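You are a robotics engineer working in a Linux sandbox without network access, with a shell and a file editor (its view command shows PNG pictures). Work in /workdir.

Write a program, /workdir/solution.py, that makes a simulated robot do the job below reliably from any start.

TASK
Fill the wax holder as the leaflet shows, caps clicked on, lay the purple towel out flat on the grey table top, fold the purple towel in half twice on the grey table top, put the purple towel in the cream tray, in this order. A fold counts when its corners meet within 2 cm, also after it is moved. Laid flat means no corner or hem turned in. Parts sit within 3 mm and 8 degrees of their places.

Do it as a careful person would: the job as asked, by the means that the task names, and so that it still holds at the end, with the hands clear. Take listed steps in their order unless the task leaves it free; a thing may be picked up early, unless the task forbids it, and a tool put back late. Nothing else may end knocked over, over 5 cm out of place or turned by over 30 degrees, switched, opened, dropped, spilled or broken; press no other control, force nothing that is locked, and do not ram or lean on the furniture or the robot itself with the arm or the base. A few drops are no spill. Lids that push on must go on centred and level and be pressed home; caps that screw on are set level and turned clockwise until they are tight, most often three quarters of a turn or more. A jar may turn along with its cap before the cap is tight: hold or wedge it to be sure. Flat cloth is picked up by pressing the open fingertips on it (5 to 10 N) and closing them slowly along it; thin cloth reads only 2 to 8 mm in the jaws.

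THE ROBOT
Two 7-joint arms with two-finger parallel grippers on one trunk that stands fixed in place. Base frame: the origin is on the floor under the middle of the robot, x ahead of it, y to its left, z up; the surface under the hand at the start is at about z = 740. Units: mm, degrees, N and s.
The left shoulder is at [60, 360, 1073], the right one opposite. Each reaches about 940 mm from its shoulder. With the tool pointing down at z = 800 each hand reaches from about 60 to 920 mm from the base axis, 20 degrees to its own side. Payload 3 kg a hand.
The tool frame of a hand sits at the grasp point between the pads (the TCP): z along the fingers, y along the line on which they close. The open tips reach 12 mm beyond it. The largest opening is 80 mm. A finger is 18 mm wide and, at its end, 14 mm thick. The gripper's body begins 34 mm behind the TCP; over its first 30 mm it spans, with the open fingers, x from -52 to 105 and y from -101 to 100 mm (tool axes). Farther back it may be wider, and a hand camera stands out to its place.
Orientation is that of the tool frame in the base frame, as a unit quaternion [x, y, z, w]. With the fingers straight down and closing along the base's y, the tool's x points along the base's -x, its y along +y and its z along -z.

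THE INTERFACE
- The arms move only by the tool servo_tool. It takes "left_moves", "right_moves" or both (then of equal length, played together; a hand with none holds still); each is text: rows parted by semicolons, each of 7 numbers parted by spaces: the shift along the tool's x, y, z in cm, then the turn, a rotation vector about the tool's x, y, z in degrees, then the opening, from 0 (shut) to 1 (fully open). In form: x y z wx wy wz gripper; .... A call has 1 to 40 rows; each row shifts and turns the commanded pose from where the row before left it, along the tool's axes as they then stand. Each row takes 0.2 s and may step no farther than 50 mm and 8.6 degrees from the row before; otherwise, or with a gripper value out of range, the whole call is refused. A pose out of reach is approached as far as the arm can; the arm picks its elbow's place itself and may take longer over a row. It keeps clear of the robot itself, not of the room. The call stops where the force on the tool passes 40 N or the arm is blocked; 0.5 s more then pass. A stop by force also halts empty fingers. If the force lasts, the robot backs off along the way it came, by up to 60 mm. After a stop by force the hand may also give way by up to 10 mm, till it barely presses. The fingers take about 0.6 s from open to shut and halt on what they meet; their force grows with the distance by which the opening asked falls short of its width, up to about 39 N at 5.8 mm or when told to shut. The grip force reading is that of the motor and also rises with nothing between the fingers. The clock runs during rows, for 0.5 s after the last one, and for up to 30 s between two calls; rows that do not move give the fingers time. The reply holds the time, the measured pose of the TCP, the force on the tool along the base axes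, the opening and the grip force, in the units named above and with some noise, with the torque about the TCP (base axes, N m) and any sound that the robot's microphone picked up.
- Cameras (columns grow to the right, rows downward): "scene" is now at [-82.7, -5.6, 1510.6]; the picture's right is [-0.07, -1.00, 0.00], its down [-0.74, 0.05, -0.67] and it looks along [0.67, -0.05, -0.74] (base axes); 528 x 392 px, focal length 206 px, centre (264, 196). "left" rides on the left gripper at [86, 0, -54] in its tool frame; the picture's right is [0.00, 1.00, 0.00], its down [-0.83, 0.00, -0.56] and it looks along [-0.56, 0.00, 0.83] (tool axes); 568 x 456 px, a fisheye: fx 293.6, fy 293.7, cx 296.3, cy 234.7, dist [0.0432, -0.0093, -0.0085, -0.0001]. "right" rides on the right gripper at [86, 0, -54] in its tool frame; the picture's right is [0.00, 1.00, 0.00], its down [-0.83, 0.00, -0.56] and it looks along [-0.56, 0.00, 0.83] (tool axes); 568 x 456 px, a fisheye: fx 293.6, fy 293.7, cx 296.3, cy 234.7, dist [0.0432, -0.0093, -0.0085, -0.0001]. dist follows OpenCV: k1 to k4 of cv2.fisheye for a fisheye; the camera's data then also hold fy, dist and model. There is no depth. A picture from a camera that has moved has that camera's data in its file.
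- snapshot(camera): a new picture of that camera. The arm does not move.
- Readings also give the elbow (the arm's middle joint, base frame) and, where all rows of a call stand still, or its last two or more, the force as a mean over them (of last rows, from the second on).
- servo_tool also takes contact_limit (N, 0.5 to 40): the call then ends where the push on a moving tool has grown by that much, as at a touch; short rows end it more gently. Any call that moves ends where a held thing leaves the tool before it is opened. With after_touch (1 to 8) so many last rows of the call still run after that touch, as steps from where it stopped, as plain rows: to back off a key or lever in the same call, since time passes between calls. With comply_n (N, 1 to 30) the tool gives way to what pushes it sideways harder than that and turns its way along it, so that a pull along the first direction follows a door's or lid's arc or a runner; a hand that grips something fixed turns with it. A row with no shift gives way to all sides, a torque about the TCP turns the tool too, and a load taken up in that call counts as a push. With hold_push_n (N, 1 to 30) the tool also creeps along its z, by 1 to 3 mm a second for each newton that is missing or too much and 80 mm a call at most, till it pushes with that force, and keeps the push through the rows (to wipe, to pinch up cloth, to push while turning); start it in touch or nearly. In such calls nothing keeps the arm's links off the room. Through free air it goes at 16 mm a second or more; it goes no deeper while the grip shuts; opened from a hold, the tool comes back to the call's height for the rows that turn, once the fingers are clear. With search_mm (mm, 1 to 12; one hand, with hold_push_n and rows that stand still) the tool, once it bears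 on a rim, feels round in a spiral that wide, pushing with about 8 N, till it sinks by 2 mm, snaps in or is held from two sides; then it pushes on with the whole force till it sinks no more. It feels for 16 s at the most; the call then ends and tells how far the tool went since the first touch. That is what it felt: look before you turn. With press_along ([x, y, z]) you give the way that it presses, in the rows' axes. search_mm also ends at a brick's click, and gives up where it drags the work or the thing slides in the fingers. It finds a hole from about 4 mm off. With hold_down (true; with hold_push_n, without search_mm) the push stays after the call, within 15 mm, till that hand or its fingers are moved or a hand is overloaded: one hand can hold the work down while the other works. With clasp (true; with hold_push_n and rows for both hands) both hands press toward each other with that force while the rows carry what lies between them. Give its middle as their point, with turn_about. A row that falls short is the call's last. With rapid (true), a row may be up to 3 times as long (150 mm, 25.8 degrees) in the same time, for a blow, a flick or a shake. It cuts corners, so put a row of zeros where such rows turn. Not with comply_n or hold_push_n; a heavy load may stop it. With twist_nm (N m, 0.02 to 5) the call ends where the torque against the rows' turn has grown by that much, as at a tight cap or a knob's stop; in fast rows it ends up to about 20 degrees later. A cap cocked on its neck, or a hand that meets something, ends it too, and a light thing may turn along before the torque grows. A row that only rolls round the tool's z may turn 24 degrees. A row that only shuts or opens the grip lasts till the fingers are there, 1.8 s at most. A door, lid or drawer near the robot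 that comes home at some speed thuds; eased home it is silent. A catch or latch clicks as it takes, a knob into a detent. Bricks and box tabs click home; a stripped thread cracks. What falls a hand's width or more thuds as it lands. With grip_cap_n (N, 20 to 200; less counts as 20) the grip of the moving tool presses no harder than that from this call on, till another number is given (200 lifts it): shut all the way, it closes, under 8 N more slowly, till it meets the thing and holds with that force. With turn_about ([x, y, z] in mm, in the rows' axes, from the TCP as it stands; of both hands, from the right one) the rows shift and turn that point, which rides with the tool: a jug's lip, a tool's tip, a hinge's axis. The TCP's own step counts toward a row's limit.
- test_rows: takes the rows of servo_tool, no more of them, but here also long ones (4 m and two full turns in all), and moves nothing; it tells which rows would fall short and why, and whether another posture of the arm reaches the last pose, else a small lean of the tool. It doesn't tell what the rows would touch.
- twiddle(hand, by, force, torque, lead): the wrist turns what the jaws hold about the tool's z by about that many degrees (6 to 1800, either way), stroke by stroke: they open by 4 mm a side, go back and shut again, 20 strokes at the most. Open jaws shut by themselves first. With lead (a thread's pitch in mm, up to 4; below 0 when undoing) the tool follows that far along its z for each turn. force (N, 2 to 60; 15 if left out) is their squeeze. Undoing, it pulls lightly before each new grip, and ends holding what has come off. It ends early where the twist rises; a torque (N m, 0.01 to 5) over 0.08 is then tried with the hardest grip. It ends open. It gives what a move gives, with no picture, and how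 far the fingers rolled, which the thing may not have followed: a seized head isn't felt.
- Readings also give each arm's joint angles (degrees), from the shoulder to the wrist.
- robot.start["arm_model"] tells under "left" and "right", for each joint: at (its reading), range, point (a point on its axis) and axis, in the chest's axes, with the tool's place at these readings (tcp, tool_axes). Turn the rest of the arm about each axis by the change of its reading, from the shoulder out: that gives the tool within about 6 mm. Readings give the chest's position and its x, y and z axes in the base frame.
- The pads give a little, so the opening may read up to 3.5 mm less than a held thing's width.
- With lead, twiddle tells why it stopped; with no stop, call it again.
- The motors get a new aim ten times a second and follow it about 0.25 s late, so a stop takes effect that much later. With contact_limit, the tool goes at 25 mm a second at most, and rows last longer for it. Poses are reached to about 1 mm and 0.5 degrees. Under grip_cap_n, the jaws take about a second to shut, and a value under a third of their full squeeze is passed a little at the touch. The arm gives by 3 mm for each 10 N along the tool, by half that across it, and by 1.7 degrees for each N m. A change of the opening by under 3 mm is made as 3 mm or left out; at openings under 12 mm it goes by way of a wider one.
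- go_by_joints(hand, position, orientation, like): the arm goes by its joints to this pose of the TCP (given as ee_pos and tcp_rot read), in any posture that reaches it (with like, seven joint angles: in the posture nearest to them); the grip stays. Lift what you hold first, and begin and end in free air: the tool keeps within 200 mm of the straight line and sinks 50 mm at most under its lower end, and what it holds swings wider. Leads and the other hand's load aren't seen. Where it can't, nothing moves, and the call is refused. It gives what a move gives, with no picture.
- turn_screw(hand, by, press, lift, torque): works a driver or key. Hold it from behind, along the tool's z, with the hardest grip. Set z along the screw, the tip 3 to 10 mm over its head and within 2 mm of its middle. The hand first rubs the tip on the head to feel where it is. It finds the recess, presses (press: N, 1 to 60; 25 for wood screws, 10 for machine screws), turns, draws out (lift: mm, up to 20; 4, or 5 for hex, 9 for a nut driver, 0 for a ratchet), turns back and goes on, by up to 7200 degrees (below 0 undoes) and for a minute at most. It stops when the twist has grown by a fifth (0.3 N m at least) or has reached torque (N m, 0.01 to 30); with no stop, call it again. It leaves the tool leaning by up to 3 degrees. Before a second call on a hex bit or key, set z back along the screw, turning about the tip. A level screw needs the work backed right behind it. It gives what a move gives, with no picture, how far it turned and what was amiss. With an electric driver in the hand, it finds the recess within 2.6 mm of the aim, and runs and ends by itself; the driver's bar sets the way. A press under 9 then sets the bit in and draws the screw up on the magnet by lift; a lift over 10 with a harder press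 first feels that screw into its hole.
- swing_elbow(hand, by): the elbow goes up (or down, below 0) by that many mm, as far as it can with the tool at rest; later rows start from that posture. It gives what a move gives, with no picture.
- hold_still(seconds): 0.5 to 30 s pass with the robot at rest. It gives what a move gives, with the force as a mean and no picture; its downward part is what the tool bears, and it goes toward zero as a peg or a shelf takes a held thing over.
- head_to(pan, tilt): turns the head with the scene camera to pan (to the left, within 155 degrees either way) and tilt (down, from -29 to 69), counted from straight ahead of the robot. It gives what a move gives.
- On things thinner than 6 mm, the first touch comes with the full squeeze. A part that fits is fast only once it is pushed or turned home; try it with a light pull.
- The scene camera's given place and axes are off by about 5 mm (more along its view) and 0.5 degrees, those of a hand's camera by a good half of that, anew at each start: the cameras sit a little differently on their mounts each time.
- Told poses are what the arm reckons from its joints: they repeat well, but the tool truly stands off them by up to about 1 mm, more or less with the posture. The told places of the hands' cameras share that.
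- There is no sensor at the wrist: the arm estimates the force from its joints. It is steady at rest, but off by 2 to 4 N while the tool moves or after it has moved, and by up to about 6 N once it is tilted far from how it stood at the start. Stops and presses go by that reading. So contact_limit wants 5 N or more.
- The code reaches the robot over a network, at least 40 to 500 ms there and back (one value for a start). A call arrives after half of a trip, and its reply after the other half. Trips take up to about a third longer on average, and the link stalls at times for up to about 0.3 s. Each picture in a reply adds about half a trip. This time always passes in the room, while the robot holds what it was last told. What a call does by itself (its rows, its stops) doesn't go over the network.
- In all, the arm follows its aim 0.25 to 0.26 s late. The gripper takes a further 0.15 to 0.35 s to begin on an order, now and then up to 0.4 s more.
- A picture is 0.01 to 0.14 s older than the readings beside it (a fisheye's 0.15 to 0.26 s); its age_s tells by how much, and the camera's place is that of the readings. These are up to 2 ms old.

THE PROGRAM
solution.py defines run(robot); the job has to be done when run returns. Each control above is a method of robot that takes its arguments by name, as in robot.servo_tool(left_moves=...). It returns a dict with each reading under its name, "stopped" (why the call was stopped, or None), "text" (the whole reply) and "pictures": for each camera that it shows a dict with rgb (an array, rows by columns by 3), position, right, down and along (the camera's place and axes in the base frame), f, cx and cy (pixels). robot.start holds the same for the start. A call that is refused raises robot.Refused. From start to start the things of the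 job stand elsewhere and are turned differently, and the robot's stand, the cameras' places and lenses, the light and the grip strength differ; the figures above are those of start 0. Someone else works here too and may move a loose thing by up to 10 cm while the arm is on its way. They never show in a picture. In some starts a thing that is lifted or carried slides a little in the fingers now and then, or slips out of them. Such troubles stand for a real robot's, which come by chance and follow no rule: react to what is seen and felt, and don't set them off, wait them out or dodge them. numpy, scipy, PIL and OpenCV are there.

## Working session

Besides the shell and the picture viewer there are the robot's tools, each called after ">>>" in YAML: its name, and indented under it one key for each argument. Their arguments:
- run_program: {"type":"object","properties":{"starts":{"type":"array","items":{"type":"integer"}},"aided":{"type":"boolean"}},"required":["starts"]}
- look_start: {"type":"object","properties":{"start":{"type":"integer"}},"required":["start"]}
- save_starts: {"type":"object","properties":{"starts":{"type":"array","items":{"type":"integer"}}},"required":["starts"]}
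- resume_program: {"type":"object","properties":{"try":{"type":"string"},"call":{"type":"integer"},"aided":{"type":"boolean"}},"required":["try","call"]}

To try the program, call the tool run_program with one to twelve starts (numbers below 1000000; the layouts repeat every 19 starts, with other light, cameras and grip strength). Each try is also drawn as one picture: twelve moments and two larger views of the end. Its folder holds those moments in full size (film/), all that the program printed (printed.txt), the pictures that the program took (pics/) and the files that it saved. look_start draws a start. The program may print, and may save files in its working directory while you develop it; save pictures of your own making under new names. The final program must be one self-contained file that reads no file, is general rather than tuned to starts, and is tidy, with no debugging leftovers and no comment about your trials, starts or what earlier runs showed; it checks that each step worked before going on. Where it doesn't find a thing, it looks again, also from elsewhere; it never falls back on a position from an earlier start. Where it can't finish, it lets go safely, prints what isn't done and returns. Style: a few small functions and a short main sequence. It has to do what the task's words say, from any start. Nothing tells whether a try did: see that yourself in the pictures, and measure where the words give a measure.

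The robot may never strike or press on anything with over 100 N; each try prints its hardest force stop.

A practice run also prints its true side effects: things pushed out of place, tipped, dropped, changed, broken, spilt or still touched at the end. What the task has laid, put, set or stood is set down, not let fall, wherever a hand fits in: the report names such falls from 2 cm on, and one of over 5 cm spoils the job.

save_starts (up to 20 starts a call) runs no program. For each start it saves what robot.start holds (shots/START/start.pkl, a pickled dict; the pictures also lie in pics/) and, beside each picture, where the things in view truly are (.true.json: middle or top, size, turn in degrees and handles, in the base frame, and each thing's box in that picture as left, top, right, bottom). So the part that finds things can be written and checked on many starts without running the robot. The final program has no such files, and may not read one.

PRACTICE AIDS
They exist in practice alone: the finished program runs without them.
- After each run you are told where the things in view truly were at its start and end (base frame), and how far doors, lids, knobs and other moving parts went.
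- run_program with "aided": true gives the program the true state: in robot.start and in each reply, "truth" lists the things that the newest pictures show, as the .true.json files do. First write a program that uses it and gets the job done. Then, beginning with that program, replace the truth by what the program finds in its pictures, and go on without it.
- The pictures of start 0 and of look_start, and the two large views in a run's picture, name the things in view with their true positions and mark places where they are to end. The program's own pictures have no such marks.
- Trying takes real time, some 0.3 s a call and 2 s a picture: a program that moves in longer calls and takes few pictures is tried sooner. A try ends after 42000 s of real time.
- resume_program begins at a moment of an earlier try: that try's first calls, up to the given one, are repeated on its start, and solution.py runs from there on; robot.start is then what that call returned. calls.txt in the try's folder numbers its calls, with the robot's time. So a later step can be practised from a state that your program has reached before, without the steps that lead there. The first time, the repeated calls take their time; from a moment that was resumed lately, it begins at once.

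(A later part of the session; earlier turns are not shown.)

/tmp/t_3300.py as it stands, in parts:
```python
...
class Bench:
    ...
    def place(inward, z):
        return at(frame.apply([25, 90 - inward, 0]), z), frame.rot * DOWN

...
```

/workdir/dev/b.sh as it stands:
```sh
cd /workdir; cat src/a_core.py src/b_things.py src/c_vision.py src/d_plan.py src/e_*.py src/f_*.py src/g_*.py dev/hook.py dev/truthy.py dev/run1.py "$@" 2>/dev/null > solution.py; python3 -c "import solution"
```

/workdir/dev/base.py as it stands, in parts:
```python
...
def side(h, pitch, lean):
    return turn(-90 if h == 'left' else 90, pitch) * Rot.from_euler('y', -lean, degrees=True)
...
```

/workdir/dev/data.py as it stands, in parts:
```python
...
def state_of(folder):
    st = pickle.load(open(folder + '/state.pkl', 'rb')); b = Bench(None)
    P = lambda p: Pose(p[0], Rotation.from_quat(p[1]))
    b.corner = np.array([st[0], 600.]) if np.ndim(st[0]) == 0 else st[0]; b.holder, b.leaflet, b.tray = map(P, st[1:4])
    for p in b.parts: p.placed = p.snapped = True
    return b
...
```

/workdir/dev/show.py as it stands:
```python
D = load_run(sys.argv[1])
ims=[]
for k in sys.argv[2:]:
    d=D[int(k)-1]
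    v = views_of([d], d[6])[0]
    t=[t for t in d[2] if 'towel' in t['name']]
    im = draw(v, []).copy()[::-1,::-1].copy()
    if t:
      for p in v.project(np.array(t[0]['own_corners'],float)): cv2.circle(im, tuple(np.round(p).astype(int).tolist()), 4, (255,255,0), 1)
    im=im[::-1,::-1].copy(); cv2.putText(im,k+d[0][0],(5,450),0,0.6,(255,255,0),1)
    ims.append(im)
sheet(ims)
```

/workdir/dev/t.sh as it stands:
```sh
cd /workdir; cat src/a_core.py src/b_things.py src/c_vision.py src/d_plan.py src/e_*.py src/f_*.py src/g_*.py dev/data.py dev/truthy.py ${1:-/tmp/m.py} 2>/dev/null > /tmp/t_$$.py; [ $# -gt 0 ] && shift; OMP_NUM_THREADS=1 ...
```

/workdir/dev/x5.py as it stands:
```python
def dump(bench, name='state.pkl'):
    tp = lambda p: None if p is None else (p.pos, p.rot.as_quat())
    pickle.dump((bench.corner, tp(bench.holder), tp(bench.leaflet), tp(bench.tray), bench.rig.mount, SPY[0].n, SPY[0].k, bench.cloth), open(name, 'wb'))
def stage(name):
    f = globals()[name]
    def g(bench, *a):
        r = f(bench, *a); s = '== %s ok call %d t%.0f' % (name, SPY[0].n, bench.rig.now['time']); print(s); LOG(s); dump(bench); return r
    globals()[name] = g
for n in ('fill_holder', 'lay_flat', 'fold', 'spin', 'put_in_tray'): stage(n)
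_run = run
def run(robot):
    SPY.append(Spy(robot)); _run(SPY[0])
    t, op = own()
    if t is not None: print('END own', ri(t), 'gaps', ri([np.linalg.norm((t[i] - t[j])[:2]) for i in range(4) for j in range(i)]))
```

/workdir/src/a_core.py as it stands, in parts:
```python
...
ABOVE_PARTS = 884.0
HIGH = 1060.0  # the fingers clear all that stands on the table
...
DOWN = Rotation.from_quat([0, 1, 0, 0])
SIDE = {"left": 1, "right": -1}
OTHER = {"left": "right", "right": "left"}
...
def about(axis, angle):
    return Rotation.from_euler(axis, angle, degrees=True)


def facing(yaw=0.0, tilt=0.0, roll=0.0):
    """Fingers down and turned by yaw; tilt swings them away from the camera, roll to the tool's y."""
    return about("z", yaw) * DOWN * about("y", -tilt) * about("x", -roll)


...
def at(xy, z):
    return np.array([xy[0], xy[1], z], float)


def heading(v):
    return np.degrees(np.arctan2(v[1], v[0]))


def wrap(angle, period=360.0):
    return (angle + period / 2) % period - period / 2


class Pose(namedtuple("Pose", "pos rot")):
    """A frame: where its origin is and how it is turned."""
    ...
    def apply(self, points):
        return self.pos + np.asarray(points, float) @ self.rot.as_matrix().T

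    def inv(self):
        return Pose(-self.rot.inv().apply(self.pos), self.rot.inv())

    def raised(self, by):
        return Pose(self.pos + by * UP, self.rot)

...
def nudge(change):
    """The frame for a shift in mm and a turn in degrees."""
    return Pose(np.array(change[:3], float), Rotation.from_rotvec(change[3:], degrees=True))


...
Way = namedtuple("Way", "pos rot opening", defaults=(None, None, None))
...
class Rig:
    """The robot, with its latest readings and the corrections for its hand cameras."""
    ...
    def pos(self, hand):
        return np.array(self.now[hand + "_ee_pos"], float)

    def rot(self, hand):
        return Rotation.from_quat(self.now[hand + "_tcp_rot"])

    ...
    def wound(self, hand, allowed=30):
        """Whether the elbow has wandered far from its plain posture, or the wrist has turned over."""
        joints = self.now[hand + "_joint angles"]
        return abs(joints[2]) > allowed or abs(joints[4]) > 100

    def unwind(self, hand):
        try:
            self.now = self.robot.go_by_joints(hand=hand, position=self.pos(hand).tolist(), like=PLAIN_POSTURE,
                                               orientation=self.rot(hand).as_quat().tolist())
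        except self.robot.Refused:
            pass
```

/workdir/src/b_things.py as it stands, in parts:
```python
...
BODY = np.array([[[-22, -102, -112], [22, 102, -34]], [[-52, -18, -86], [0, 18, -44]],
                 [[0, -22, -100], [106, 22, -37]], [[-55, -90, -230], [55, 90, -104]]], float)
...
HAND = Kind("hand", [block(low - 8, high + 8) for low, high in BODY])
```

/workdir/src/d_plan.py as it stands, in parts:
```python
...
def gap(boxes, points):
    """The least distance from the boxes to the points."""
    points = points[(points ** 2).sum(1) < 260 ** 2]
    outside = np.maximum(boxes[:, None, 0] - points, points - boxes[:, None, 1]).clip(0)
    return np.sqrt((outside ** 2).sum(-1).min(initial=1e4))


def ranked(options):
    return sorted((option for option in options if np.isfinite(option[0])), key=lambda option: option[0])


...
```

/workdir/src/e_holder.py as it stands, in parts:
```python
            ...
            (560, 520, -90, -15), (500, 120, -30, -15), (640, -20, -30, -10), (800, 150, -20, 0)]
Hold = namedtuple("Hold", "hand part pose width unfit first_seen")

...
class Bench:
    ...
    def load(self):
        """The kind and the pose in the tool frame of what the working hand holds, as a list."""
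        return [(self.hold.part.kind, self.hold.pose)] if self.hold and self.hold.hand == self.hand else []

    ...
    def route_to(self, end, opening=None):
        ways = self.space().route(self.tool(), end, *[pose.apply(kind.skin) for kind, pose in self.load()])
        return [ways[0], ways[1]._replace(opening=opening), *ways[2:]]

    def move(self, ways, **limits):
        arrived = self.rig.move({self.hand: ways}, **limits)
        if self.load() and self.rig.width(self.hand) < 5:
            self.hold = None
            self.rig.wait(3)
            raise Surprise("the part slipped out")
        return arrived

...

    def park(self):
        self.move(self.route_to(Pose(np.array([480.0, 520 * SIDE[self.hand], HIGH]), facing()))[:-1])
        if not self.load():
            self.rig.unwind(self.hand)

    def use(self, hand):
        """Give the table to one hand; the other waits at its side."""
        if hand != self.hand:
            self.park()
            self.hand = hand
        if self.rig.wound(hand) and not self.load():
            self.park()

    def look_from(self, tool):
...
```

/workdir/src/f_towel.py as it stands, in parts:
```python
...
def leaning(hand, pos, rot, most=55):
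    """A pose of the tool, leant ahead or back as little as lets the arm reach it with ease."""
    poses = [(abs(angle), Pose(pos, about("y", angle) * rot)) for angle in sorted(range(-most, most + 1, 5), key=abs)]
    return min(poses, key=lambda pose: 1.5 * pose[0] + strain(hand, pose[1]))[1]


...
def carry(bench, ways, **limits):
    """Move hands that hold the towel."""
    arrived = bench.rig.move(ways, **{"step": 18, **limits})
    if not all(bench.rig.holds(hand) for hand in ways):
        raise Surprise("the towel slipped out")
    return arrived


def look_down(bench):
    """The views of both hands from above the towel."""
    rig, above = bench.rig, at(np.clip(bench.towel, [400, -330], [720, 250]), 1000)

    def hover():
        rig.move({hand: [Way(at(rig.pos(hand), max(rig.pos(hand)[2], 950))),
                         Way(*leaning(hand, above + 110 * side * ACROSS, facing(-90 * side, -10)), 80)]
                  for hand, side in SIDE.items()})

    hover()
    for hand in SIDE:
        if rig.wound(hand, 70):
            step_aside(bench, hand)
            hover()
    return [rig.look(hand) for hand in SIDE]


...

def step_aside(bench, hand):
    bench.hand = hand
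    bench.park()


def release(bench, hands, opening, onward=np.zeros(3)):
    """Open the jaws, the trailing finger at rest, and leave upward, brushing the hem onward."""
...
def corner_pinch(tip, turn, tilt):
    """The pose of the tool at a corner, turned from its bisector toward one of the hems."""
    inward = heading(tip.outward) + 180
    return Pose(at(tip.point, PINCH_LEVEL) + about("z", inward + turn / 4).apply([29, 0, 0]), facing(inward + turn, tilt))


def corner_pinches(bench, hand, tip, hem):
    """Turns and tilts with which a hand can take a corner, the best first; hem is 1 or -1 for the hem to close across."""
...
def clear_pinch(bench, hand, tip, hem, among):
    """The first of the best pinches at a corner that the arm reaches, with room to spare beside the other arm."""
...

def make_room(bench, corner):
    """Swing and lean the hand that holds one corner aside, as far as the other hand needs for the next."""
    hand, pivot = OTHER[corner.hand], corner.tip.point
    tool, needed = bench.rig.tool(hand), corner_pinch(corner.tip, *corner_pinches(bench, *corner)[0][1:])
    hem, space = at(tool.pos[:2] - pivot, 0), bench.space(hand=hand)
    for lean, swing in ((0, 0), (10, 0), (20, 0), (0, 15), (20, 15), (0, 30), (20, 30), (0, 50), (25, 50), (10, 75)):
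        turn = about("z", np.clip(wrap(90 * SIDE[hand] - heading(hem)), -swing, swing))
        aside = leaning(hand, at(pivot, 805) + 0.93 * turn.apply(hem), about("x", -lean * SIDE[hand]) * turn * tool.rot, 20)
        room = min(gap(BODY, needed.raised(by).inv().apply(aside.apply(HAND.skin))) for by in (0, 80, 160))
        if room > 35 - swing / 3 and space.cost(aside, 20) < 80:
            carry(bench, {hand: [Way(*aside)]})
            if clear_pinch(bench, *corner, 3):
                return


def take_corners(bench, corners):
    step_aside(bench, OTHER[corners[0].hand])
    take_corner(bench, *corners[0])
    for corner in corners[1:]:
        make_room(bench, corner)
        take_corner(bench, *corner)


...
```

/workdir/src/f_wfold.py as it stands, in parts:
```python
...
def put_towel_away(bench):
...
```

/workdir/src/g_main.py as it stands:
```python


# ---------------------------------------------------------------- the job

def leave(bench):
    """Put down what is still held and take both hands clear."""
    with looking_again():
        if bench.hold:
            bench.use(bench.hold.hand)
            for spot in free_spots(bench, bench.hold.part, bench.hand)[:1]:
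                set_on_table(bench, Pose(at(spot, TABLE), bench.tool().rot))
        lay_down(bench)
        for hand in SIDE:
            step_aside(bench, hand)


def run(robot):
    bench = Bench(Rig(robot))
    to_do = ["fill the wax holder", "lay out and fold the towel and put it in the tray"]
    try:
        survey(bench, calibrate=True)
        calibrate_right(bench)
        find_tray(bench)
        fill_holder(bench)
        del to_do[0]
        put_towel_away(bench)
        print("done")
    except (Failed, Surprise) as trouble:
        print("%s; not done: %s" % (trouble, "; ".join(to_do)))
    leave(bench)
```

```bash
cd /workdir; cat > dev/ed.py <<'EOF'
def sub(path, old, new):
    path = '/workdir/src/' + path; s = open(path).read(); assert s.count(old) == 1, (path, old, s.count(old)); open(path, 'w').write(s.replace(old, new))
def between(path, start, end, new):
    path = '/workdir/src/' + path; s = open(path).read(); assert s.count(start) == 1, start; a = s.index(start); b = s.index(end, a) if end else len(s); open(path, 'w').write(s[:a] + new + s[b:])
EOF
PYTHONPATH=dev python3 - <<'EOF'
from ed import *
between('f_towel.py', 'def make_room(', 'def take_corners(', '''def make_room(bench, corner):
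    """Swing and lean the hand that holds one corner aside, as far as the other hand needs for the next."""
    hand, pivot = OTHER[corner.hand], at(corner.tip.point, 805)
    needed = corner_pinch(corner.tip, *corner_pinches(bench, *corner)[0][1:])
    hem, space = 0.95 * (at(bench.rig.pos(hand), 805) - pivot), bench.space(hand=hand)
    for swing in (0, 15, 30, 50, 75):
        swung, options = about("z", np.clip(wrap(90 * SIDE[hand] - heading(hem)), -swing, swing)).apply(hem), []
        for twist, lean in product((-25, 0, 25), (0, 12, 24)):
            aside = leaning(hand, pivot + swung, about("x", -lean * SIDE[hand]) * facing(heading(-swung) + twist), 20)
            room = min(gap(BODY, needed.raised(by).inv().apply(aside.apply(HAND.skin))) for by in (0, 80, 160))
            options.append((space.cost(aside, 20) + abs(lean - min(swing, 24)) / 2 + 3 * max(0, 45 - room), aside))
        for cost, aside in ranked(options)[:1]:
            if cost < 60 + swing and carry(bench, {hand: [Way(*aside)]}) and clear_pinch(bench, *corner, 3):
                return


''')
sub('e_holder.py', '''    def park(self):
        self.move(self.route_to(Pose(np.array([480.0, 520 * SIDE[self.hand], HIGH]), facing()))[:-1])
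        if not self.load():
            self.rig.unwind(self.hand)

    def use(self, hand):
        """Give the table to one hand; the other waits at its side."""
        if hand != self.hand:
            self.park()
            self.hand = hand
        if self.rig.wound(hand) and not self.load():
            self.park()
''', '''    def park(self, hand):
        """Take a hand to its side, keeping low on the way so as to pass under the other arm."""
        self.hand = hand
        ways = self.route_to(Pose(at(PARKED[hand], ABOVE_PARTS + 25), facing()))
        self.move([*ways[:-1], Way(PARKED[hand])])
        if not self.load():
            self.rig.unwind(hand)

    def use(self, hand):
        """Give the table to one hand; the other waits at its side."""
        if np.linalg.norm(self.rig.pos(OTHER[hand]) - PARKED[OTHER[hand]]) > 30:
            self.park(OTHER[hand])
        self.hand = hand
        if self.rig.wound(hand) and not self.load():
            self.park(hand)
''')
sub('e_holder.py', 'Hold = namedtuple(', 'PARKED = {hand: np.array([480, 520 * side, HIGH]) for hand, side in SIDE.items()}\nHold = namedtuple(')
sub('f_towel.py', '''def step_aside(bench, hand):
    bench.hand = hand
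    bench.park()


''', '')
import re
for f in ('f_towel.py', 'f_wfold.py', 'g_main.py'):
    s = open('src/' + f).read(); open('src/' + f, 'w').write(s.replace('step_aside(bench, ', 'bench.park('))
EOF
grep -n "park\|step_aside" src/*.py dev/{tw,fl,x5,x7,x9,x10,run1,hook,truthy}.py; cat dev/run1.py | head -50; sed -n '/^267 /p' runs/079_start234/log.txt
```

```text
src/e_holder.py:78:    def park(self, hand):
src/e_holder.py:89:            self.park(OTHER[hand])
src/e_holder.py:92:            self.park(hand)
src/f_towel.py:67:            bench.park(hand)
src/f_towel.py:218:    bench.park(OTHER[corners[0].hand])
src/f_towel.py:279:                bench.park(OTHER[hands[0]])
src/f_wfold.py:162:    bench.park("left")
src/g_main.py:14:            bench.park(hand)
def trace(name, show=lambda a, r: '', loud=False):
    f = globals()[name]
    def g(*a, **k):
        t0 = time.time()
        try: r = f(*a, **k)
        except Exception as e: LOG('%s RAISED %r' % (name, e)); raise
        LOG('%s %.1fs %s' % (name, time.time() - t0, show(a, r)))
        if loud: print(' ', name, show(a, r))
        return r
    globals()[name] = g
SPY = []
def LOG(s): SPY[0].log.write('   # ' + s + '\n'); SPY[0].log.flush()
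def ps(p): return 'None' if p is None else '%s y%.0f t%.0f' % (r1(p.pos), heading(p.rot.apply([1, 0, 0])), p.tilt())
_fit = fit
def fit(views, kind, pose, *a, **k):
    r = _fit(views, kind, pose, *a, **k)
    if (len(views) == 1 and k.get('frame') is None) or k.get('calibrate'): LOG('fit %s -> %s d%s sc %.2f n%d' % (kind.name, ps(r.pose), r1(r.pose.pos - pose.pos), r.score, r.seen))
    return r
trace('search', lambda a, r: '%s %s sc %.2f' % (a[1].name, ps(r.pose), r.score))
trace('choose_grip', lambda a, r: '%s c%.0f %s side %d' % (a[1].kind.name, r.cost, ps(r.tool), r.unfit))
trace('pick_up'); trace('put_down'); trace('lower_in'); trace('on_its_seat', lambda a, r: r); trace('best_hand', lambda a, r: r); trace('press_cap_home'); trace('press', lambda a, r: r)
_ns = note_sliding
def note_sliding(bench, view):
    h = bench.hold; _ns(bench, view)
    if bench.hold is not h: d = bench.hold.pose.pos - h.pose.pos; print('SLID', h.part.kind.name, r1(d), r1((bench.hold.pose.rot * h.pose.rot.inv()).as_rotvec(degrees=True))); LOG('SLID')
_look = Rig.look
def look(self, hand):
    v = _look(self, hand); SPY[0].k = getattr(SPY[0], 'k', 0) + 1
    pickle.dump((hand, v.lens, SPY[0].truth, v.tool.pos, v.tool.rot.as_quat(), self.width(hand), self.mount[hand].copy()), open('d%03d.pkl' % SPY[0].k, 'wb')); LOG('look d%03d' % SPY[0].k)
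    return v
Rig.look = look

trace('slide_of', lambda a, r: r1(r))
trace('calibrated', lambda a, r: r1(a[0][0].mount))
267 servo_tool {} | r n34 [338.7,351.7,1052.4] F[0.5,-0.6,0.2] w51.8/0.1 j[61,40,18,66,-33,72,84] t549.5 ['right hand out of reach, approached as far as the arm can: row 5 (row 5: the arm would meet the other arm; short by 8.0 mm and 0.0 degrees)']
```

```bash
cd /workdir; PYTHONPATH=dev python3 - <<'EOF'
from ed import *
sub('f_wfold.py', '    bench.park("left")\n', '')
EOF
cat > dev/dry.py <<'EOF'
class Fake:
    class Refused(Exception): pass
    def __init__(s):
        s.p = {h: Pose(np.array([480, 520. * d, 1060]), DOWN) for h, d in SIDE.items()}; s.w = {h: 80 for h in SIDE}; s.n = 0; s.start = s.r()
    def r(s):
        d = {'text': '', 'stopped': None}; s.n += 1
        for h in SIDE: d.update({h + '_ee_pos': s.p[h].pos.tolist(), h + '_tcp_rot': s.p[h].rot.as_quat().tolist(), h + '_grip_width': s.w[h], h + '_joint angles': [0] * 7, h + '_contact_force': [0] * 3})
        return d
    def servo_tool(s, **k):
        ns = set()
        for h in SIDE:
            if h + '_moves' in k:
                rows = k[h + '_moves'].split(';'); ns.add(len(rows)); assert len(rows) <= 40
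                for row in rows:
                    v = np.array(row.split(), float); assert np.linalg.norm(v[:3]) <= 5 and np.linalg.norm(v[3:6]) <= 8.6, row
                    s.p[h] = s.p[h] * nudge(np.r_[v[:3] * 10, v[3:6]]); s.w[h] = max(v[6] * 80, 10)
        assert len(ns) == 1
        return s.r()
    def __getattr__(s, n): return lambda **k: s.r()
def rect(x, y, a, b):
    c = np.array([[x - a / 2, y + b / 2], [x - a / 2, y - b / 2], [x + a / 2, y - b / 2], [x + a / 2, y + b / 2]])
    return np.concatenate([np.linspace(c[i], c[i - 3], int(np.linalg.norm(c[i] - c[i - 3])), endpoint=False) for i in range(4)])
S = {}
Rig.look = lambda s, h: None
def towel_outline(v, m, h): return S['o']
def bulk_at(v, t): return 0
def find_tray(b): b.use('right')
def after(name, f):
    g = globals()[name]
    def h(*a, **k): r = g(*a, **k); f(*a); return r
    globals()[name] = h
after('hang', lambda b, h: S.update(o=rect(b.place[0] + 205, b.place[1], 412, 296)))
def sw(b, starts, far, ahead, how, arc): S['o'] = rect(far[:, 0].mean() - how.size[1] / 2, far[:, 1].mean(), how.size[1], how.size[0])
after('swing_over', sw)
after('slide', lambda b, *a: S.update(o=rect(*b.towel, 298, 207)))
after('lay_in_tray', lambda b: S.update(o=rect(*b.towel, 149, 207)))
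for folder in sys.argv[1:] or ['runs/079_start229', 'runs/074_start211']:
    b = state_of(folder); b.rig = Rig(Fake()); S['o'] = rect(b.corner[0] + 200, 0, 280, 200); b.cloth = np.array([[b.corner[0] + 200, 0, 750]])
    put_towel_away(b); leave(b); print('dry ok', b.rig.robot.n)
EOF
sh dev/t.sh dev/dry.py; sh dev/b.sh dev/tw.py dev/fl.py dev/x5.py
```

```text
dry ok 89
dry ok 89
```

>>> run_program:
  starts: [229,240,242,234]
  aided: true

```text
start 229: the program ran to its end; ended at 1171 s after 644 calls; force stops 1, the hardest at 41 N; side effects: none; picture: runs/080_start229/film.png
truly, at the start (base frame, mm): wooden holder middle [591.0, 407.0, 757.0], turned 95.0 degrees; yellow wax cartridge middle [832.0, 237.0, 800.0], turned -114.0 degrees; pink wax cartridge middle [695.0, 198.0, 800.0], turned -141.0 degrees; green oil bottle middle [686.0, 539.0, 788.0], turned -173.0 degrees; blue talc shaker middle [603.0, 151.0, 780.0], turned 142.0 degrees; cartridge cap middle [750.0, 394.0, 753.0], turned 105.0 degrees; cartridge cap middle [776.0, 322.0, 753.0], turned -27.0 degrees; talc cap middle [920.0, 232.0, 748.0], turned 107.0 degrees; purple towel middle [679.0, -7.0, 767.0], its own corners [[595.0, -49.0, 743.0], [712.0, -18.0, 744.0], [817.0, 75.0, 755.0], [561.0, 55.0, 745.0]], 28% lying open; grey table top top [860.0, 0.0, 740.0], turned -90.0 degrees; cream tray inside top [665.0, -335.0, 744.0], turned -90.0 degrees; cream tray middle [665.0, -335.0, 754.0], turned -90.0 degrees
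truly, at the end (base frame, mm): wooden holder middle [592.0, 407.0, 757.0], turned 95.0 degrees; yellow wax cartridge middle [564.0, 369.0, 806.0], turned -85.0 degrees; pink wax cartridge middle [558.0, 440.0, 806.0], turned -85.0 degrees; green oil bottle middle [620.0, 374.0, 794.0], turned 42.0 degrees; blue talc shaker middle [616.0, 446.0, 786.0], turned 55.0 degrees; cartridge cap middle [558.0, 440.0, 859.0], turned 95.0 degrees; cartridge cap middle [564.0, 369.0, 859.0], turned -85.0 degrees; talc cap middle [616.0, 446.0, 825.0], turned -41.0 degrees; purple towel middle [663.0, -336.0, 755.0], its own corners [[563.0, -273.0, 752.0], [566.0, -264.0, 755.0], [556.0, -306.0, 761.0], [567.0, -261.0, 747.0]], 27% lying open; grey table top top [860.0, 0.0, 740.0], turned -90.0 degrees; cream tray inside top [665.0, -335.0, 744.0], turned -90.0 degrees; cream tray middle [665.0, -335.0, 754.0], turned -90.0 degrees
== fill_holder ok call 204 t330
== lay_flat ok call 515 t958
 is_folded True [294,207,301,205] 0.499
F1 w[4.9, 4.6] | l L379 seen[4,0] end[-41,-43] moved[0,0] err[1,-15] | r L381 seen[1,1] end[-35,18] moved[5,1] err[6,-7]
== fold ok call 539 t990
== spin ok call 550 t1013
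 is_folded True [200,145,210,157] 0.256
F2 w[6.1, 12.1] pre far[6,6] near[15,-1] | L265 seen[-4,8] mid[-18,7] end[-70,-19] moved[0,0] | ib,it,ot [[-18,7],[-6,7],[-45,17]] max 48
== fold ok call 608 t1092
SCOOP True w 16.8 z 763.2 ib,it,ot [[-10,-11],[-3,-5],[-33,-23]] max 40
 is_folded True [154,209,146,196] 0.253
TRAY ib,it,ot [[-12,4],[-3,1],[-45,11]] max 46
== put_in_tray ok call 640 t1164
done
END own [[563,-273,752],[566,-264,755],[556,-306,761],[567,-261,747]] gaps [9,34,43,13,3,46]

start 240: the program ran to its end; ended at 1472 s after 647 calls; force stops 0; side effects: none; picture: runs/080_start240/film.png
truly, at the start (base frame, mm): wooden holder middle [448.0, 165.0, 757.0], turned -1.0 degrees; yellow wax cartridge middle [567.0, 313.0, 800.0], turned -175.0 degrees; pink wax cartridge middle [760.0, 365.0, 800.0], turned -33.0 degrees; green oil bottle middle [639.0, 441.0, 788.0], turned -133.0 degrees; blue talc shaker middle [692.0, 276.0, 780.0], turned -173.0 degrees; cartridge cap middle [809.0, 297.0, 753.0], turned 166.0 degrees; cartridge cap middle [625.0, 125.0, 753.0], turned -76.0 degrees; talc cap middle [446.0, 298.0, 748.0], turned 98.0 degrees; purple towel middle [500.0, -66.0, 769.0], its own corners [[436.0, -130.0, 743.0], [536.0, -70.0, 744.0], [603.0, 44.0, 754.0], [366.0, -45.0, 743.0]], 27% lying open; grey table top top [660.0, -50.0, 740.0], turned -90.0 degrees; cream tray inside top [465.0, -385.0, 744.0], turned -90.0 degrees; cream tray middle [465.0, -385.0, 754.0], turned -90.0 degrees; waxing leaflet middle [808.0, 13.0, 873.0], turned -91.0 degrees
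truly, at the end (base frame, mm): wooden holder middle [448.0, 165.0, 757.0], turned -1.0 degrees; yellow wax cartridge middle [411.0, 197.0, 806.0], turned 179.0 degrees; pink wax cartridge middle [485.0, 196.0, 806.0], turned 179.0 degrees; green oil bottle middle [412.0, 139.0, 794.0], turned 174.0 degrees; blue talc shaker middle [484.0, 137.0, 786.0], turned -89.0 degrees; cartridge cap middle [620.0, 428.0, 751.0], turned 45.0 degrees; cartridge cap middle [625.0, 125.0, 753.0], turned -76.0 degrees; talc cap middle [484.0, 137.0, 825.0], turned 122.0 degrees; purple towel middle [500.0, -66.0, 769.0], its own corners [[436.0, -130.0, 743.0], [536.0, -70.0, 744.0], [603.0, 44.0, 754.0], [366.0, -45.0, 743.0]], 27% lying open; grey table top top [660.0, -50.0, 740.0], turned -90.0 degrees; cream tray inside top [465.0, -385.0, 744.0], turned -90.0 degrees; cream tray middle [465.0, -385.0, 754.0], turned -90.0 degrees
looking again: the part slipped out
looking again: the pink cartridge had to be moved
looking again: the pink cartridge had to be moved
looking again: the hand did not arrive
looking again: the part slipped out
looking again: the part slipped out
the cartridge cap is not in its place; not done: fill the wax holder; lay out and fold the towel and put it in the tray
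END own [[436,-130,743],[536,-70,744],[603,44,754],[366,-45,743]] gaps [117,241,132,110,172,253]

start 242: the program ran to its end; ended at 1126 s after 624 calls; force stops 0; side effects: none; picture: runs/080_start242/film.png
truly, at the start (base frame, mm): wooden holder middle [586.0, 277.0, 757.0], turned 114.0 degrees; yellow wax cartridge middle [762.0, 263.0, 800.0], turned -47.0 degrees; pink wax cartridge middle [824.0, 202.0, 800.0], turned -55.0 degrees; green oil bottle middle [738.0, 435.0, 788.0], turned -162.0 degrees; blue talc shaker middle [825.0, 86.0, 780.0], turned 164.0 degrees; cartridge cap middle [727.0, 370.0, 753.0], turned -108.0 degrees; cartridge cap middle [829.0, 363.0, 753.0], turned 154.0 degrees; talc cap middle [831.0, 450.0, 748.0], turned -161.0 degrees; purple towel middle [686.0, -42.0, 771.0], its own corners [[611.0, -93.0, 743.0], [719.0, -42.0, 744.0], [796.0, 65.0, 756.0], [555.0, -4.0, 745.0]], 26% lying open; grey table top top [810.0, 0.0, 740.0], turned -90.0 degrees; cream tray inside top [615.0, -335.0, 744.0], turned -90.0 degrees; cream tray middle [615.0, -335.0, 754.0], turned -90.0 degrees
truly, at the end (base frame, mm): wooden holder middle [587.0, 277.0, 757.0], turned 114.0 degrees; yellow wax cartridge middle [573.0, 231.0, 806.0], turned -66.0 degrees; pink wax cartridge middle [544.0, 296.0, 806.0], turned -66.0 degrees; green oil bottle middle [625.0, 255.0, 794.0], turned 81.0 degrees; blue talc shaker middle [595.0, 322.0, 786.0], turned 51.0 degrees; cartridge cap middle [573.0, 231.0, 859.0], turned -66.0 degrees; cartridge cap middle [544.0, 296.0, 859.0], turned 114.0 degrees; talc cap middle [595.0, 322.0, 825.0], turned 121.0 degrees; purple towel middle [620.0, -332.0, 756.0],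 its own corners [[522.0, -288.0, 764.0], [521.0, -267.0, 747.0], [518.0, -261.0, 752.0], [522.0, -273.0, 758.0]], 26% lying open; grey table top top [810.0, 0.0, 740.0], turned -90.0 degrees; cream tray inside top [615.0, -335.0, 744.0], turned -90.0 degrees; cream tray middle [615.0, -335.0, 754.0], turned -90.0 degrees
== fill_holder ok call 198 t326
== lay_flat ok call 371 t671
 is_folded True [296,203,300,209] 0.504
F1 w[4.5, 4.8] | l L380 seen[3,1] end[-42,-42] moved[0,0] err[6,-11] | r L380 seen[1,0] end[-34,19] moved[4,2] err[0,-8]
== fold ok call 395 t706
== spin ok call 406 t730
 is_folded False [209,169,225,166] 0.269
F2 w[6.7, 8.3] pre far[7,0] near[11,5] | L256 seen[11,1] mid[6,-1] end[-47,-30] moved[0,-7] | ib,it,ot [[0,-1],[93,-209],[-29,-125]] max 229
looking again: the fold's corners don't meet
== lay_flat ok call 514 t928
 is_folded True [288,199,296,199] 0.475
F1 w[4.9, 3.7] | l L379 seen[2,-2] end[-42,-47] moved[0,1] err[-2,-23] | r L380 seen[5,-2] end[-30,15] moved[6,1] err[11,-9]
== fold ok call 538 t966
== spin ok call 549 t990
 is_folded True [199,147,204,152] 0.249
F2 w[6.0, 7.4] pre far[-5,-16] near[22,-5] | L258 seen[0,2] mid[0,-12] end[-64,-29] moved[1,0] | ib,it,ot [[-1,-12],[-14,-3],[-39,-3]] max 39
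== fold ok call 590 t1047
SCOOP True w 15.5 z 762.1 ib,it,ot [[-2,-7],[-9,4],[-21,10]] max 25
 is_folded True [150,203,151,203] 0.252
TRAY ib,it,ot [[-6,-3],[-12,-4],[-27,-4]] max 27
== put_in_tray ok call 620 t1118
done
END own [[522,-288,764],[521,-267,747],[518,-261,752],[522,-273,758]] gaps [21,27,7,15,6,13]

start 234: the program ran to its end; ended at 1420 s after 730 calls; force stops 0; side effects: none; picture: runs/080_start234/film.png
truly, at the start (base frame, mm): wooden holder middle [366.0, 387.0, 757.0], turned -90.0 degrees; yellow wax cartridge middle [550.0, 377.0, 800.0], turned 96.0 degrees; pink wax cartridge middle [376.0, 239.0, 800.0], turned 179.0 degrees; green oil bottle middle [644.0, 166.0, 788.0], turned 165.0 degrees; blue talc shaker middle [367.0, 534.0, 780.0], turned 45.0 degrees; cartridge cap middle [543.0, 235.0, 753.0], turned -35.0 degrees; cartridge cap middle [698.0, 281.0, 753.0], turned 116.0 degrees; talc cap middle [543.0, 552.0, 748.0], turned 67.0 degrees; purple towel middle [467.0, 20.0, 770.0], its own corners [[388.0, -28.0, 743.0], [499.0, 10.0, 744.0], [585.0, 123.0, 756.0], [338.0, 65.0, 746.0]], 26% lying open; grey table top top [660.0, 50.0, 740.0], turned -90.0 degrees; cream tray inside top [465.0, -285.0, 744.0], turned -90.0 degrees; cream tray middle [465.0, -285.0, 754.0], turned -90.0 degrees
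truly, at the end (base frame, mm): wooden holder middle [366.0, 388.0, 757.0], turned -90.0 degrees; yellow wax cartridge middle [398.0, 424.0, 806.0], turned 90.0 degrees; pink wax cartridge middle [398.0, 351.0, 806.0], turned 90.0 degrees; green oil bottle middle [339.0, 424.0, 794.0], turned 180.0 degrees; blue talc shaker middle [340.0, 352.0, 786.0], turned 2.0 degrees; cartridge cap middle [398.0, 351.0, 859.0], turned -90.0 degrees; cartridge cap middle [398.0, 424.0, 859.0], turned 90.0 degrees; talc cap middle [340.0, 352.0, 825.0], turned -79.0 degrees; purple towel middle [458.0, -288.0, 757.0], its own corners [[555.0, -354.0, 747.0], [551.0, -353.0, 766.0], [539.0, -361.0, 758.0], [561.0, -360.0, 751.0]], 26% lying open; grey table top top [660.0, 50.0, 740.0], turned -90.0 degrees; cream tray inside top [465.0, -285.0, 744.0], turned -90.0 degrees; cream tray middle [465.0, -285.0, 754.0], turned -90.0 degrees
looking again: the part slipped out
looking again: the talc shaker had to be moved
looking again: the part slipped out
looking again: the cartridge cap is not where it was
== fill_holder ok call 518 t1030
== lay_flat ok call 614 t1205
 is_folded True [294,200,302,203] 0.496
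F1 w[4.5, 4.5] | l L379 seen[1,0] end[-48,-43] moved[0,0] err[-4,-15] | r L379 seen[2,0] end[-34,17] moved[3,1] err[1,-11]
== fold ok call 638 t1240
== spin ok call 649 t1264
 is_folded True [214,147,208,148] 0.255
F2 w[7.5, 9.5] pre far[9,2] near[14,-5] | L257 seen[10,2] mid[9,-2] end[-44,-32] moved[0,0] | ib,it,ot [[9,-1],[5,-16],[-2,-11]] max 17
== fold ok call 696 t1343
SCOOP True w 14.0 z 763.0 ib,it,ot [[-2,17],[9,1],[4,2]] max 19
 is_folded True [156,209,140,209] 0.253
TRAY ib,it,ot [[6,6],[7,-16],[-1,-4]] max 22
== put_in_tray ok call 726 t1411
done
END own [[555,-354,747],[551,-353,766],[539,-361,758],[561,-360,751]] gaps [4,17,14,8,12,22]
```

```bash
cd /workdir; python3 dev/att.py runs/080_* | cut -c1-150
```

```text
080 229 d048 0.26 short ['2', '3'] ['11', '11']  [282] l4.1 r4.6 -> 0.85  
080 229 d052 0.85 false ['2', 'x'] ['13', '29']  [257] l4.6 r9.6 -> 0.78  
080 229 d056 0.78 false ['2', 'x'] ['9', '15']  [252] l4.8 r8.2 -> 0.80  
080 229 d060 0.80 single ['2'] ['14']  [0] l6.0 -> 0.37  
080 229 d063 0.37 false ['x', '2'] ['43', '16']  [190] l4.1 r4.3 -> 0.46  
080 229 d067 0.46 false ['0', 'x'] ['13', '15']  [282] l4.4 r6.8 -> 0.75  
080 229 d071 0.75 long ['3', '0'] ['11', '19']  [281] r4.6 l6.2 -> 0.77  
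080 229 d077 0.77 short ['1', '0'] ['8', '14']  [244] l6.2 r4.4 -> 1.01 FLAT 
080 234 d132 0.24 short ['2', '3'] ['17', '13']  [210] l5.2 r7.0 -> 0.85  
080 234 d136 0.85 short ['2', '3'] ['10', '6']  [234] l4.5 r4.5 -> 1.00 FLAT 
080 242 d048 0.24 short ['2', '3'] ['14', '11']  [222] l6.6 r4.5 -> 0.98  
080 242 d054 0.79 long ['0', '3'] ['12', '8']  [190] r4.8 l4.7 -> 0.62  REACH
080 242 d058 0.62 long ['3', '0'] ['12', '7']  [283] l4.7 r7.6 -> 0.77  
080 242 d064 0.77 short ['2', '3'] ['10', '10']  [236] l6.3 r4.7 -> 1.01 FLAT 
080 242 d084 0.30 false ['2', '03'] ['11', '15']  [207] r4.5 l8.1 -> 0.43  
080 242 d090 0.43 long ['0', '2'] ['19', '8']  [252] l4.6 r3.2 -> 1.00 FLAT 
[(('false', '', False), 5), (('long', '', False), 3), (('long', '', True), 1), (('short', '', False), 3), (('short', '', True), 3), (('single', '', Fa
```

```bash
cd /workdir; for s in 229 234 242; do echo "### $s"; sed -n '/== spin ok/,/# F2/p' runs/080_start$s/log.txt | grep -E "OVER|pinch|hold_push|n1 |REL|go_by|hem" | sed -E 's/ j\[[^]]*\]//g; s/servo_tool//; s/ open.*//' | cut -c1-210; done
```

```text
### 229
   #   hem [[519,91],[531,-110]] own [[811,118,751],[534,91,758],[519,91,743],[805,112,743]]
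   #   hem [[517,92],[529,-117]] own [[811,118,751],[534,91,758],[519,91,743],[805,112,743]]
558  {'hold_push_n': 8} | l n4 [537.9,66.5,756.8] F[-2.1,1.5,8.9] w52.0/0.1 | r n4 [545.4,-86.9,756.1] F[-3.6,-2.2,8.2] w51.6/0.1 t1022.4 []
559  {'hold_push_n': 8} | l n1 [539.3,66.2,758.3] F[0.7,0.9,8.1] w7.4/5.9 | r n1 [546.8,-86.6,757.5] F[0.9,2.3,8.3] w8.2/12.9 t1028.0 []
561  {} | l n1 [535.9,66.0,777.4] F[-0.2,0.8,-0.1] w3.5/25.9 | r n1 [543.5,-87.6,777.7] F[-1.6,1.0,1.4] w7.8/11.2 t1030.5 []
   # REL d091 [('[536,66,777]', 3.5), ('[544,-88,778]', 7.8)]
   # pinch 46.3s None
   # OVER d093 seen [[505,87],[512,-111],[809,-96],[804,106]] sides [198,298,201,299] area 0.490 own [[799,106,752],[507,88,760],[505,84,743],[800,105,743]]
   #   hem [[505,87],[512,-111]] own [[799,106,752],[507,88,760],[505,84,743],[800,105,743]]
   #   hem [[507,88],[512,-118]] own [[799,106,752],[507,88,760],[505,84,743],[800,105,743]]
575  {'hold_push_n': 8} | l n4 [527.3,62.0,756.6] F[-0.7,2.0,8.3] w56.0/0.1 | r n4 [528.5,-89.6,756.3] F[-2.3,1.1,5.0] w55.7/0.1 t1047.7 []
576  {'hold_push_n': 8} | l n1 [527.8,60.2,758.3] F[0.7,-0.6,8.4] w6.8/15.5 | r n1 [529.9,-89.1,756.8] F[0.2,2.8,7.4] w14.6/26.2 t1050.4 []
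578  {} | l n1 [526.2,63.2,777.2] F[-0.2,-0.2,0.3] w5.2/26.0 | r n1 [527.8,-90.3,777.6] F[-1.9,1.2,0.6] w14.2/25.6 t1052.9 []
   # REL d095 [('[526,63,777]', 5.2), ('[528,-90,778]', 14.2)]
   # pinch 33.5s None
   # OVER d097 seen [[480,86],[492,-112],[789,-99],[777,106]] sides [198,297,205,297] area 0.495 own [[771,107,751],[477,81,755],[484,85,743],[778,105,743]]
   #   hem [[480,86],[492,-112]] own [[771,107,751],[477,81,755],[484,85,743],[778,105,743]]
   #   hem [[480,88],[492,-120]] own [[771,107,751],[477,81,755],[484,85,743],[778,105,743]]
592  {'hold_push_n': 8} | l n4 [500.5,60.5,756.0] F[-1.8,0.3,4.9] w59.9/0.1 | r n4 [509.7,-90.0,754.4] F[-3.2,-0.8,6.7] w59.4/0.1 t1071.1 []
593  {'hold_push_n': 8} | l n1 [501.2,60.1,758.5] F[-1.2,-0.5,9.0] w8.6/18.6 | r n1 [501.9,-90.4,753.9] F[-22.2,-0.4,5.2] w39.1/23.7 t1074.0 []
595  {} | l n1 [499.8,62.2,773.1] F[0.4,0.2,0.2] w6.1/11.7 | r n1 [514.7,-90.2,775.5] F[-1.2,1.1,1.1] w12.1/26.1 t1076.0 []
   # pinch 26.5s True
   #   hem [[671,100],[682,-105]] own [[771,107,751],[477,81,755],[484,85,743],[778,105,743]]
   #   hem [[655,107],[668,-100]] own [[707,109,751],[594,86,855],[589,88,833],[725,103,745]]
   # REL d101 [('[657,79,788]', 5.2), ('[666,-70,787]', 6.8)]
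   # OVER d103 seen [[563,98],[584,-101],[729,-92],[719,118]] sides [200,145,210,157] area 0.256 own [[707,109,748],[719,110,753],[679,117,760],[725,103,743]]
### 234
   #   hem [[317,111],[336,-87]] own [[609,136,743],[317,115,743],[331,110,751],[618,138,755]]
   #   hem [[315,116],[334,-91]] own [[609,136,743],[317,115,743],[331,110,751],[618,138,755]]
657  {'hold_push_n': 8} | l n4 [336.4,90.7,765.6] F[-0.1,0.0,2.6] w51.8/0.1 | r n4 [350.5,-60.6,756.5] F[-2.9,-1.5,7.1] w51.8/0.4 t1274.6 []
658  {'hold_push_n': 8} | l n1 [335.2,94.5,760.3] F[1.1,-1.7,2.5] w1.5/0.3 | r n1 [352.9,-65.6,757.4] F[-1.7,1.9,5.1] w7.0/23.2 t1276.9 ['the left forearm leant on something, up to 42 N', 'hardest press of base
660  {} | l n1 [335.0,94.3,760.8] F[1.0,-1.4,1.5] w1.5/0.1 | r n1 [352.7,-65.6,758.1] F[-0.8,1.7,2.2] w7.0/23.2 t1278.6 ['hardest press of base, trunk or arm so far: 40 N']
   # REL d150 [('[335,94,761]', 1.5), ('[353,-66,758]', 7.0)]
   # pinch 28.6s None
664 go_by_joints {'hand': 'left', 'position': [481.5, 519.9, 1059.8], 'like': [0, 0, 0, 130, 0, 55, 0], 'orientation': [0.002999985000112499, 0.9999950000374997, 0.0, 0.0009999950000374998]} t1294.0 ['hardest p
   # OVER d152 seen [[319,107],[334,-91],[615,-65],[612,135]] sides [198,282,200,294] area 0.477 own [[604,129,743],[317,108,743],[342,105,749],[613,129,755]]
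   #   hem [[319,107],[334,-91]] own [[604,129,743],[317,108,743],[342,105,749],[613,129,755]]
   #   hem [[316,112],[334,-97]] own [[604,129,743],[317,108,743],[342,105,749],[613,129,755]]
677  {'hold_push_n': 8} | l n4 [336.8,86.2,757.1] F[-0.5,0.6,5.1] w56.0/0.4 | r n4 [348.6,-67.0,756.6] F[-0.2,-0.7,7.0] w56.0/0.0 t1311.7 ['hardest press of base, trunk or arm so far: 40 N']
678  {'hold_push_n': 8} | l n1 [337.0,85.8,757.3] F[0.0,1.1,8.6] w7.8/12.2 | r n1 [350.6,-66.4,757.2] F[1.3,1.9,7.2] w11.8/27.7 t1314.3 ['hardest press of base, trunk or arm so far: 40 N']
680  {} | l n1 [336.8,86.2,778.6] F[0.2,-0.2,-0.1] w7.8/11.9 | r n1 [347.7,-68.1,777.8] F[-0.8,2.2,-1.8] w9.5/20.9 t1316.4 ['hardest press of base, trunk or arm so far: 40 N']
   # pinch 25.8s True
   #   hem [[514,126],[503,-76]] own [[604,129,743],[317,108,743],[342,105,749],[613,129,755]]
   #   hem [[517,113],[493,-97]] own [[564,116,743],[428,115,817],[436,111,836],[573,114,755]]
   # REL d156 [('[519,85,789]', 7.5), ('[490,-67,788]', 9.2)]
691 go_by_joints {'hand': 'left', 'position': [479.5, 520.0, 1062.0], 'like': [0, 0, 0, 130, 0, 55, 0], 'orientation': [-0.0009999990000015002, 0.9999990000015001, 0.0009999990000015002, 0.0]} t1337.0 ['hardest
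   # OVER d158 seen [[425,121],[419,-94],[566,-97],[573,111]] sides [214,147,208,148] area 0.255 own [[564,116,743],[562,105,773],[569,100,756],[573,115,750]]
### 242
   #   hem [[468,65],[481,-134]] own [[756,86,744],[469,64,743],[480,69,751],[763,86,756]]
   #   hem [[467,65],[479,-141]] own [[756,86,744],[469,64,743],[480,69,751],[763,86,756]]
414  {'hold_push_n': 8} | l n4 [486.9,38.3,756.7] F[-3.6,2.2,5.9] w51.9/0.0 | r n4 [495.2,-111.9,756.0] F[-1.4,-1.6,7.9] w51.7/0.0 t740.2 []
415  {'hold_push_n': 8} | l n1 [487.7,38.3,757.7] F[-2.2,1.3,9.5] w6.9/22.6 | r n1 [496.5,-111.3,756.9] F[1.3,1.0,7.5] w8.4/10.7 t745.8 []
417  {} | l n1 [486.1,38.9,778.2] F[-2.3,-1.3,0.7] w6.8/23.1 | r n1 [493.7,-112.6,776.6] F[1.0,1.8,-0.3] w8.3/10.2 t748.0 []
   # pinch 35.6s True
   #   hem [[672,80],[682,-119]] own [[756,86,744],[469,64,743],[480,69,751],[763,86,756]]
   #   hem [[664,80],[658,-133]] own [[712,83,744],[579,70,817],[595,76,848],[718,82,756]]
   # REL d080 [('[665,52,788]', 6.6), ('[657,-101,787]', 8.0)]
   # OVER d082 seen [[571,-31],[643,-227],[785,-136],[701,72]] sides [209,169,225,166] area 0.269 own [[712,76,745],[685,-50,764],[809,-131,743],[712,75,753]]
   #   hem [[472,63],[488,-137]] own [[471,68,743],[757,79,743],[762,95,743],[493,63,752]]
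   #   hem [[470,67],[486,-139]] own [[471,68,743],[757,79,743],[762,95,743],[493,63,752]]
557  {'hold_push_n': 8} | l n4 [491.0,41.3,756.7] F[-2.7,1.1,6.8] w51.7/0.1 | r n4 [502.2,-109.5,756.4] F[0.0,-0.9,6.0] w51.9/0.0 t999.8 []
558  {'hold_push_n': 8} | l n1 [491.4,41.5,759.6] F[-2.1,3.0,8.6] w4.3/22.9 | r n1 [503.6,-109.3,756.7] F[-0.4,1.9,8.1] w8.6/10.2 t1005.4 []
560  {} | l n1 [490.8,41.1,778.4] F[-3.1,0.4,0.8] w4.3/22.2 | r n1 [501.2,-109.8,777.7] F[0.4,-0.1,-0.5] w8.4/8.8 t1007.6 []
   # REL d104 [('[491,41,778]', 4.3), ('[501,-110,778]', 8.4)]
   # pinch 44.0s None
   # OVER d106 seen [[466,59],[469,-137],[763,-121],[758,80]] sides [196,295,201,293] area 0.480 own [[468,60,743],[755,70,743],[758,83,746],[470,58,758]]
   #   hem [[466,59],[469,-137]] own [[468,60,743],[755,70,743],[758,83,746],[470,58,758]]
   #   hem [[465,59],[468,-145]] own [[468,60,743],[755,70,743],[758,83,746],[470,58,758]]
574  {'hold_push_n': 8} | l n4 [484.4,32.3,756.6] F[-1.6,1.7,5.7] w56.0/0.0 | r n4 [484.2,-115.0,756.4] F[-2.4,-2.2,8.2] w56.2/0.0 t1025.6 []
575  {'hold_push_n': 8} | l n1 [485.4,31.5,758.2] F[-1.6,0.3,8.0] w6.2/16.1 | r n1 [486.0,-114.7,757.2] F[0.0,1.2,9.2] w8.5/23.2 t1028.2 []
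577  {} | l n1 [484.3,32.4,778.2] F[-3.6,0.1,-0.4] w6.0/16.1 | r n1 [483.2,-115.6,777.0] F[0.3,1.3,0.8] w7.5/20.8 t1030.3 []
   # pinch 29.8s True
   #   hem [[657,74],[662,-127]] own [[468,60,743],[755,70,743],[758,83,746],[470,58,758]]
   #   hem [[646,65],[638,-141]] own [[577,66,820],[713,55,743],[713,67,747],[583,63,852]]
   # REL d110 [('[649,39,788]', 5.9), ('[636,-110,788]', 7.2)]
   # OVER d112 seen [[560,64],[561,-135],[708,-140],[712,63]] sides [199,147,204,152] area 0.249 own [[675,64,762],[713,55,743],[714,67,747],[700,64,754]]
```

```bash
cd /workdir; grep -n "REL d080" -A8 runs/080_start242/log.txt | cut -c1-260; sed -n '/== spin ok/,/^658 /p' runs/080_start234/log.txt | grep servo | cut -c1-330; grep -h "leant\|hardest press" runs/0[78]*/log.txt | grep -o "'the [a-z ]* leant[^']*'" | sort | uniq -c; grep -l leant runs/*/log.txt; sh dev/t.sh dev/show.py runs/080_start242 77 79 80 81 82 83
```

```text
683:   # REL d080 [('[665,52,788]', 6.6), ('[657,-101,787]', 8.0)]
684-425 servo_tool {} | l n10 [720.7,58.0,872.3] F[-1.8,-0.2,0.4] w35.6/0.1 j[0,57,37,68,-26,72,-51] | r n10 [711.3,-98.2,872.8] F[-0.1,-0.3,-0.3] w36.0/0.0 j[3,53,26,70,-16,76,-65] t759.0 []
685-426 servo_tool {} | l n6 [650.1,83.5,1000.4] F[-1.9,-0.3,1.4] w80.0/0.1 j[-7,31,42,94,-30,71,-46] | r n6 [650.7,-136.9,1000.3] F[0.2,0.6,0.9] w79.5/0.1 j[0,22,26,100,-21,65,-55] t761.4 []
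686-427 hold_still {'seconds': 0.5} t762.5 []
687-428 snapshot {'camera': 'left'} tNone 
688-   # look d081
689-429 hold_still {'seconds': 0.5} t763.9 []
690-430 snapshot {'camera': 'right'} tNone 
691-   # look d082
650 servo_tool {} | l n6 [338.2,85.1,880.0] F[0.8,0.9,2.7] w51.8/0.0 j[-17,-12,68,160,15,22,-47] | r n6 [351.8,-58.7,879.7] F[0.1,2.1,0.3] w51.8/0.0 j[75,-1,-30,156,-13,21,-39] t1266.5 []
655 servo_tool {} | l n4 [334.9,90.5,788.2] F[1.4,1.2,4.2] w51.8/0.1 j[-97,-17,152,158,31,5,-59] | r n4 [349.5,-61.7,788.5] F[-0.1,1.0,-0.4] w51.8/0.1 j[70,18,-19,154,13,5,-57] t1271.5 []
656 servo_tool {'contact_limit': 10} | l n6 [335.6,90.4,768.9] F[-0.4,0.8,3.0] w51.8/0.0 j[-109,-20,163,157,27,2,-56] | r n6 [349.3,-61.0,764.6] F[0.0,1.4,0.5] w51.8/0.1 j[64,22,-13,153,15,2,-58] t1273.1 ['left hand out of reach, approached as far as the arm can: row 5 (row 5: the arm would meet the other arm; short by 4.0 mm an
657 servo_tool {'hold_push_n': 8} | l n4 [336.4,90.7,765.6] F[-0.1,0.0,2.6] w51.8/0.1 j[-111,-21,164,156,28,1,-57] | r n4 [350.5,-60.6,756.5] F[-2.9,-1.5,7.1] w51.8/0.4 j[62,24,-11,152,15,1,-58] t1274.6 []
658 servo_tool {'hold_push_n': 8} | l n1 [335.2,94.5,760.3] F[1.1,-1.7,2.5] w1.5/0.3 j[-110,-22,165,156,36,1,-64] | r n1 [352.9,-65.6,757.4] F[-1.7,1.9,5.1] w7.0/23.2 j[63,24,-12,152,15,0,-58] t1276.9 ['the left forearm leant on something, up to 42 N', 'hardest press of base, trunk or arm so far: 40 N', 'stopped in row 1 (left h
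      1 'the left forearm leant on something, up to 10 N'
      1 'the left forearm leant on something, up to 16 N'
      1 'the left forearm leant on something, up to 25 N'
      1 'the left forearm leant on something, up to 42 N'
      1 'the left forearm leant on something, up to 9 N'
      1 'the left wrist leant on something, up to 20 N'
      1 'the left wrist leant on something, up to 35 N'
      1 'the right forearm leant on something, up to 15 N'
      1 'the right forearm leant on something, up to 18 N'
      1 'the right forearm leant on something, up to 20 N'
runs/036_start141/log.txt
runs/048_start160/log.txt
runs/073_start157/log.txt
runs/074_start211/log.txt
runs/078_start211/log.txt
runs/080_start234/log.txt
```

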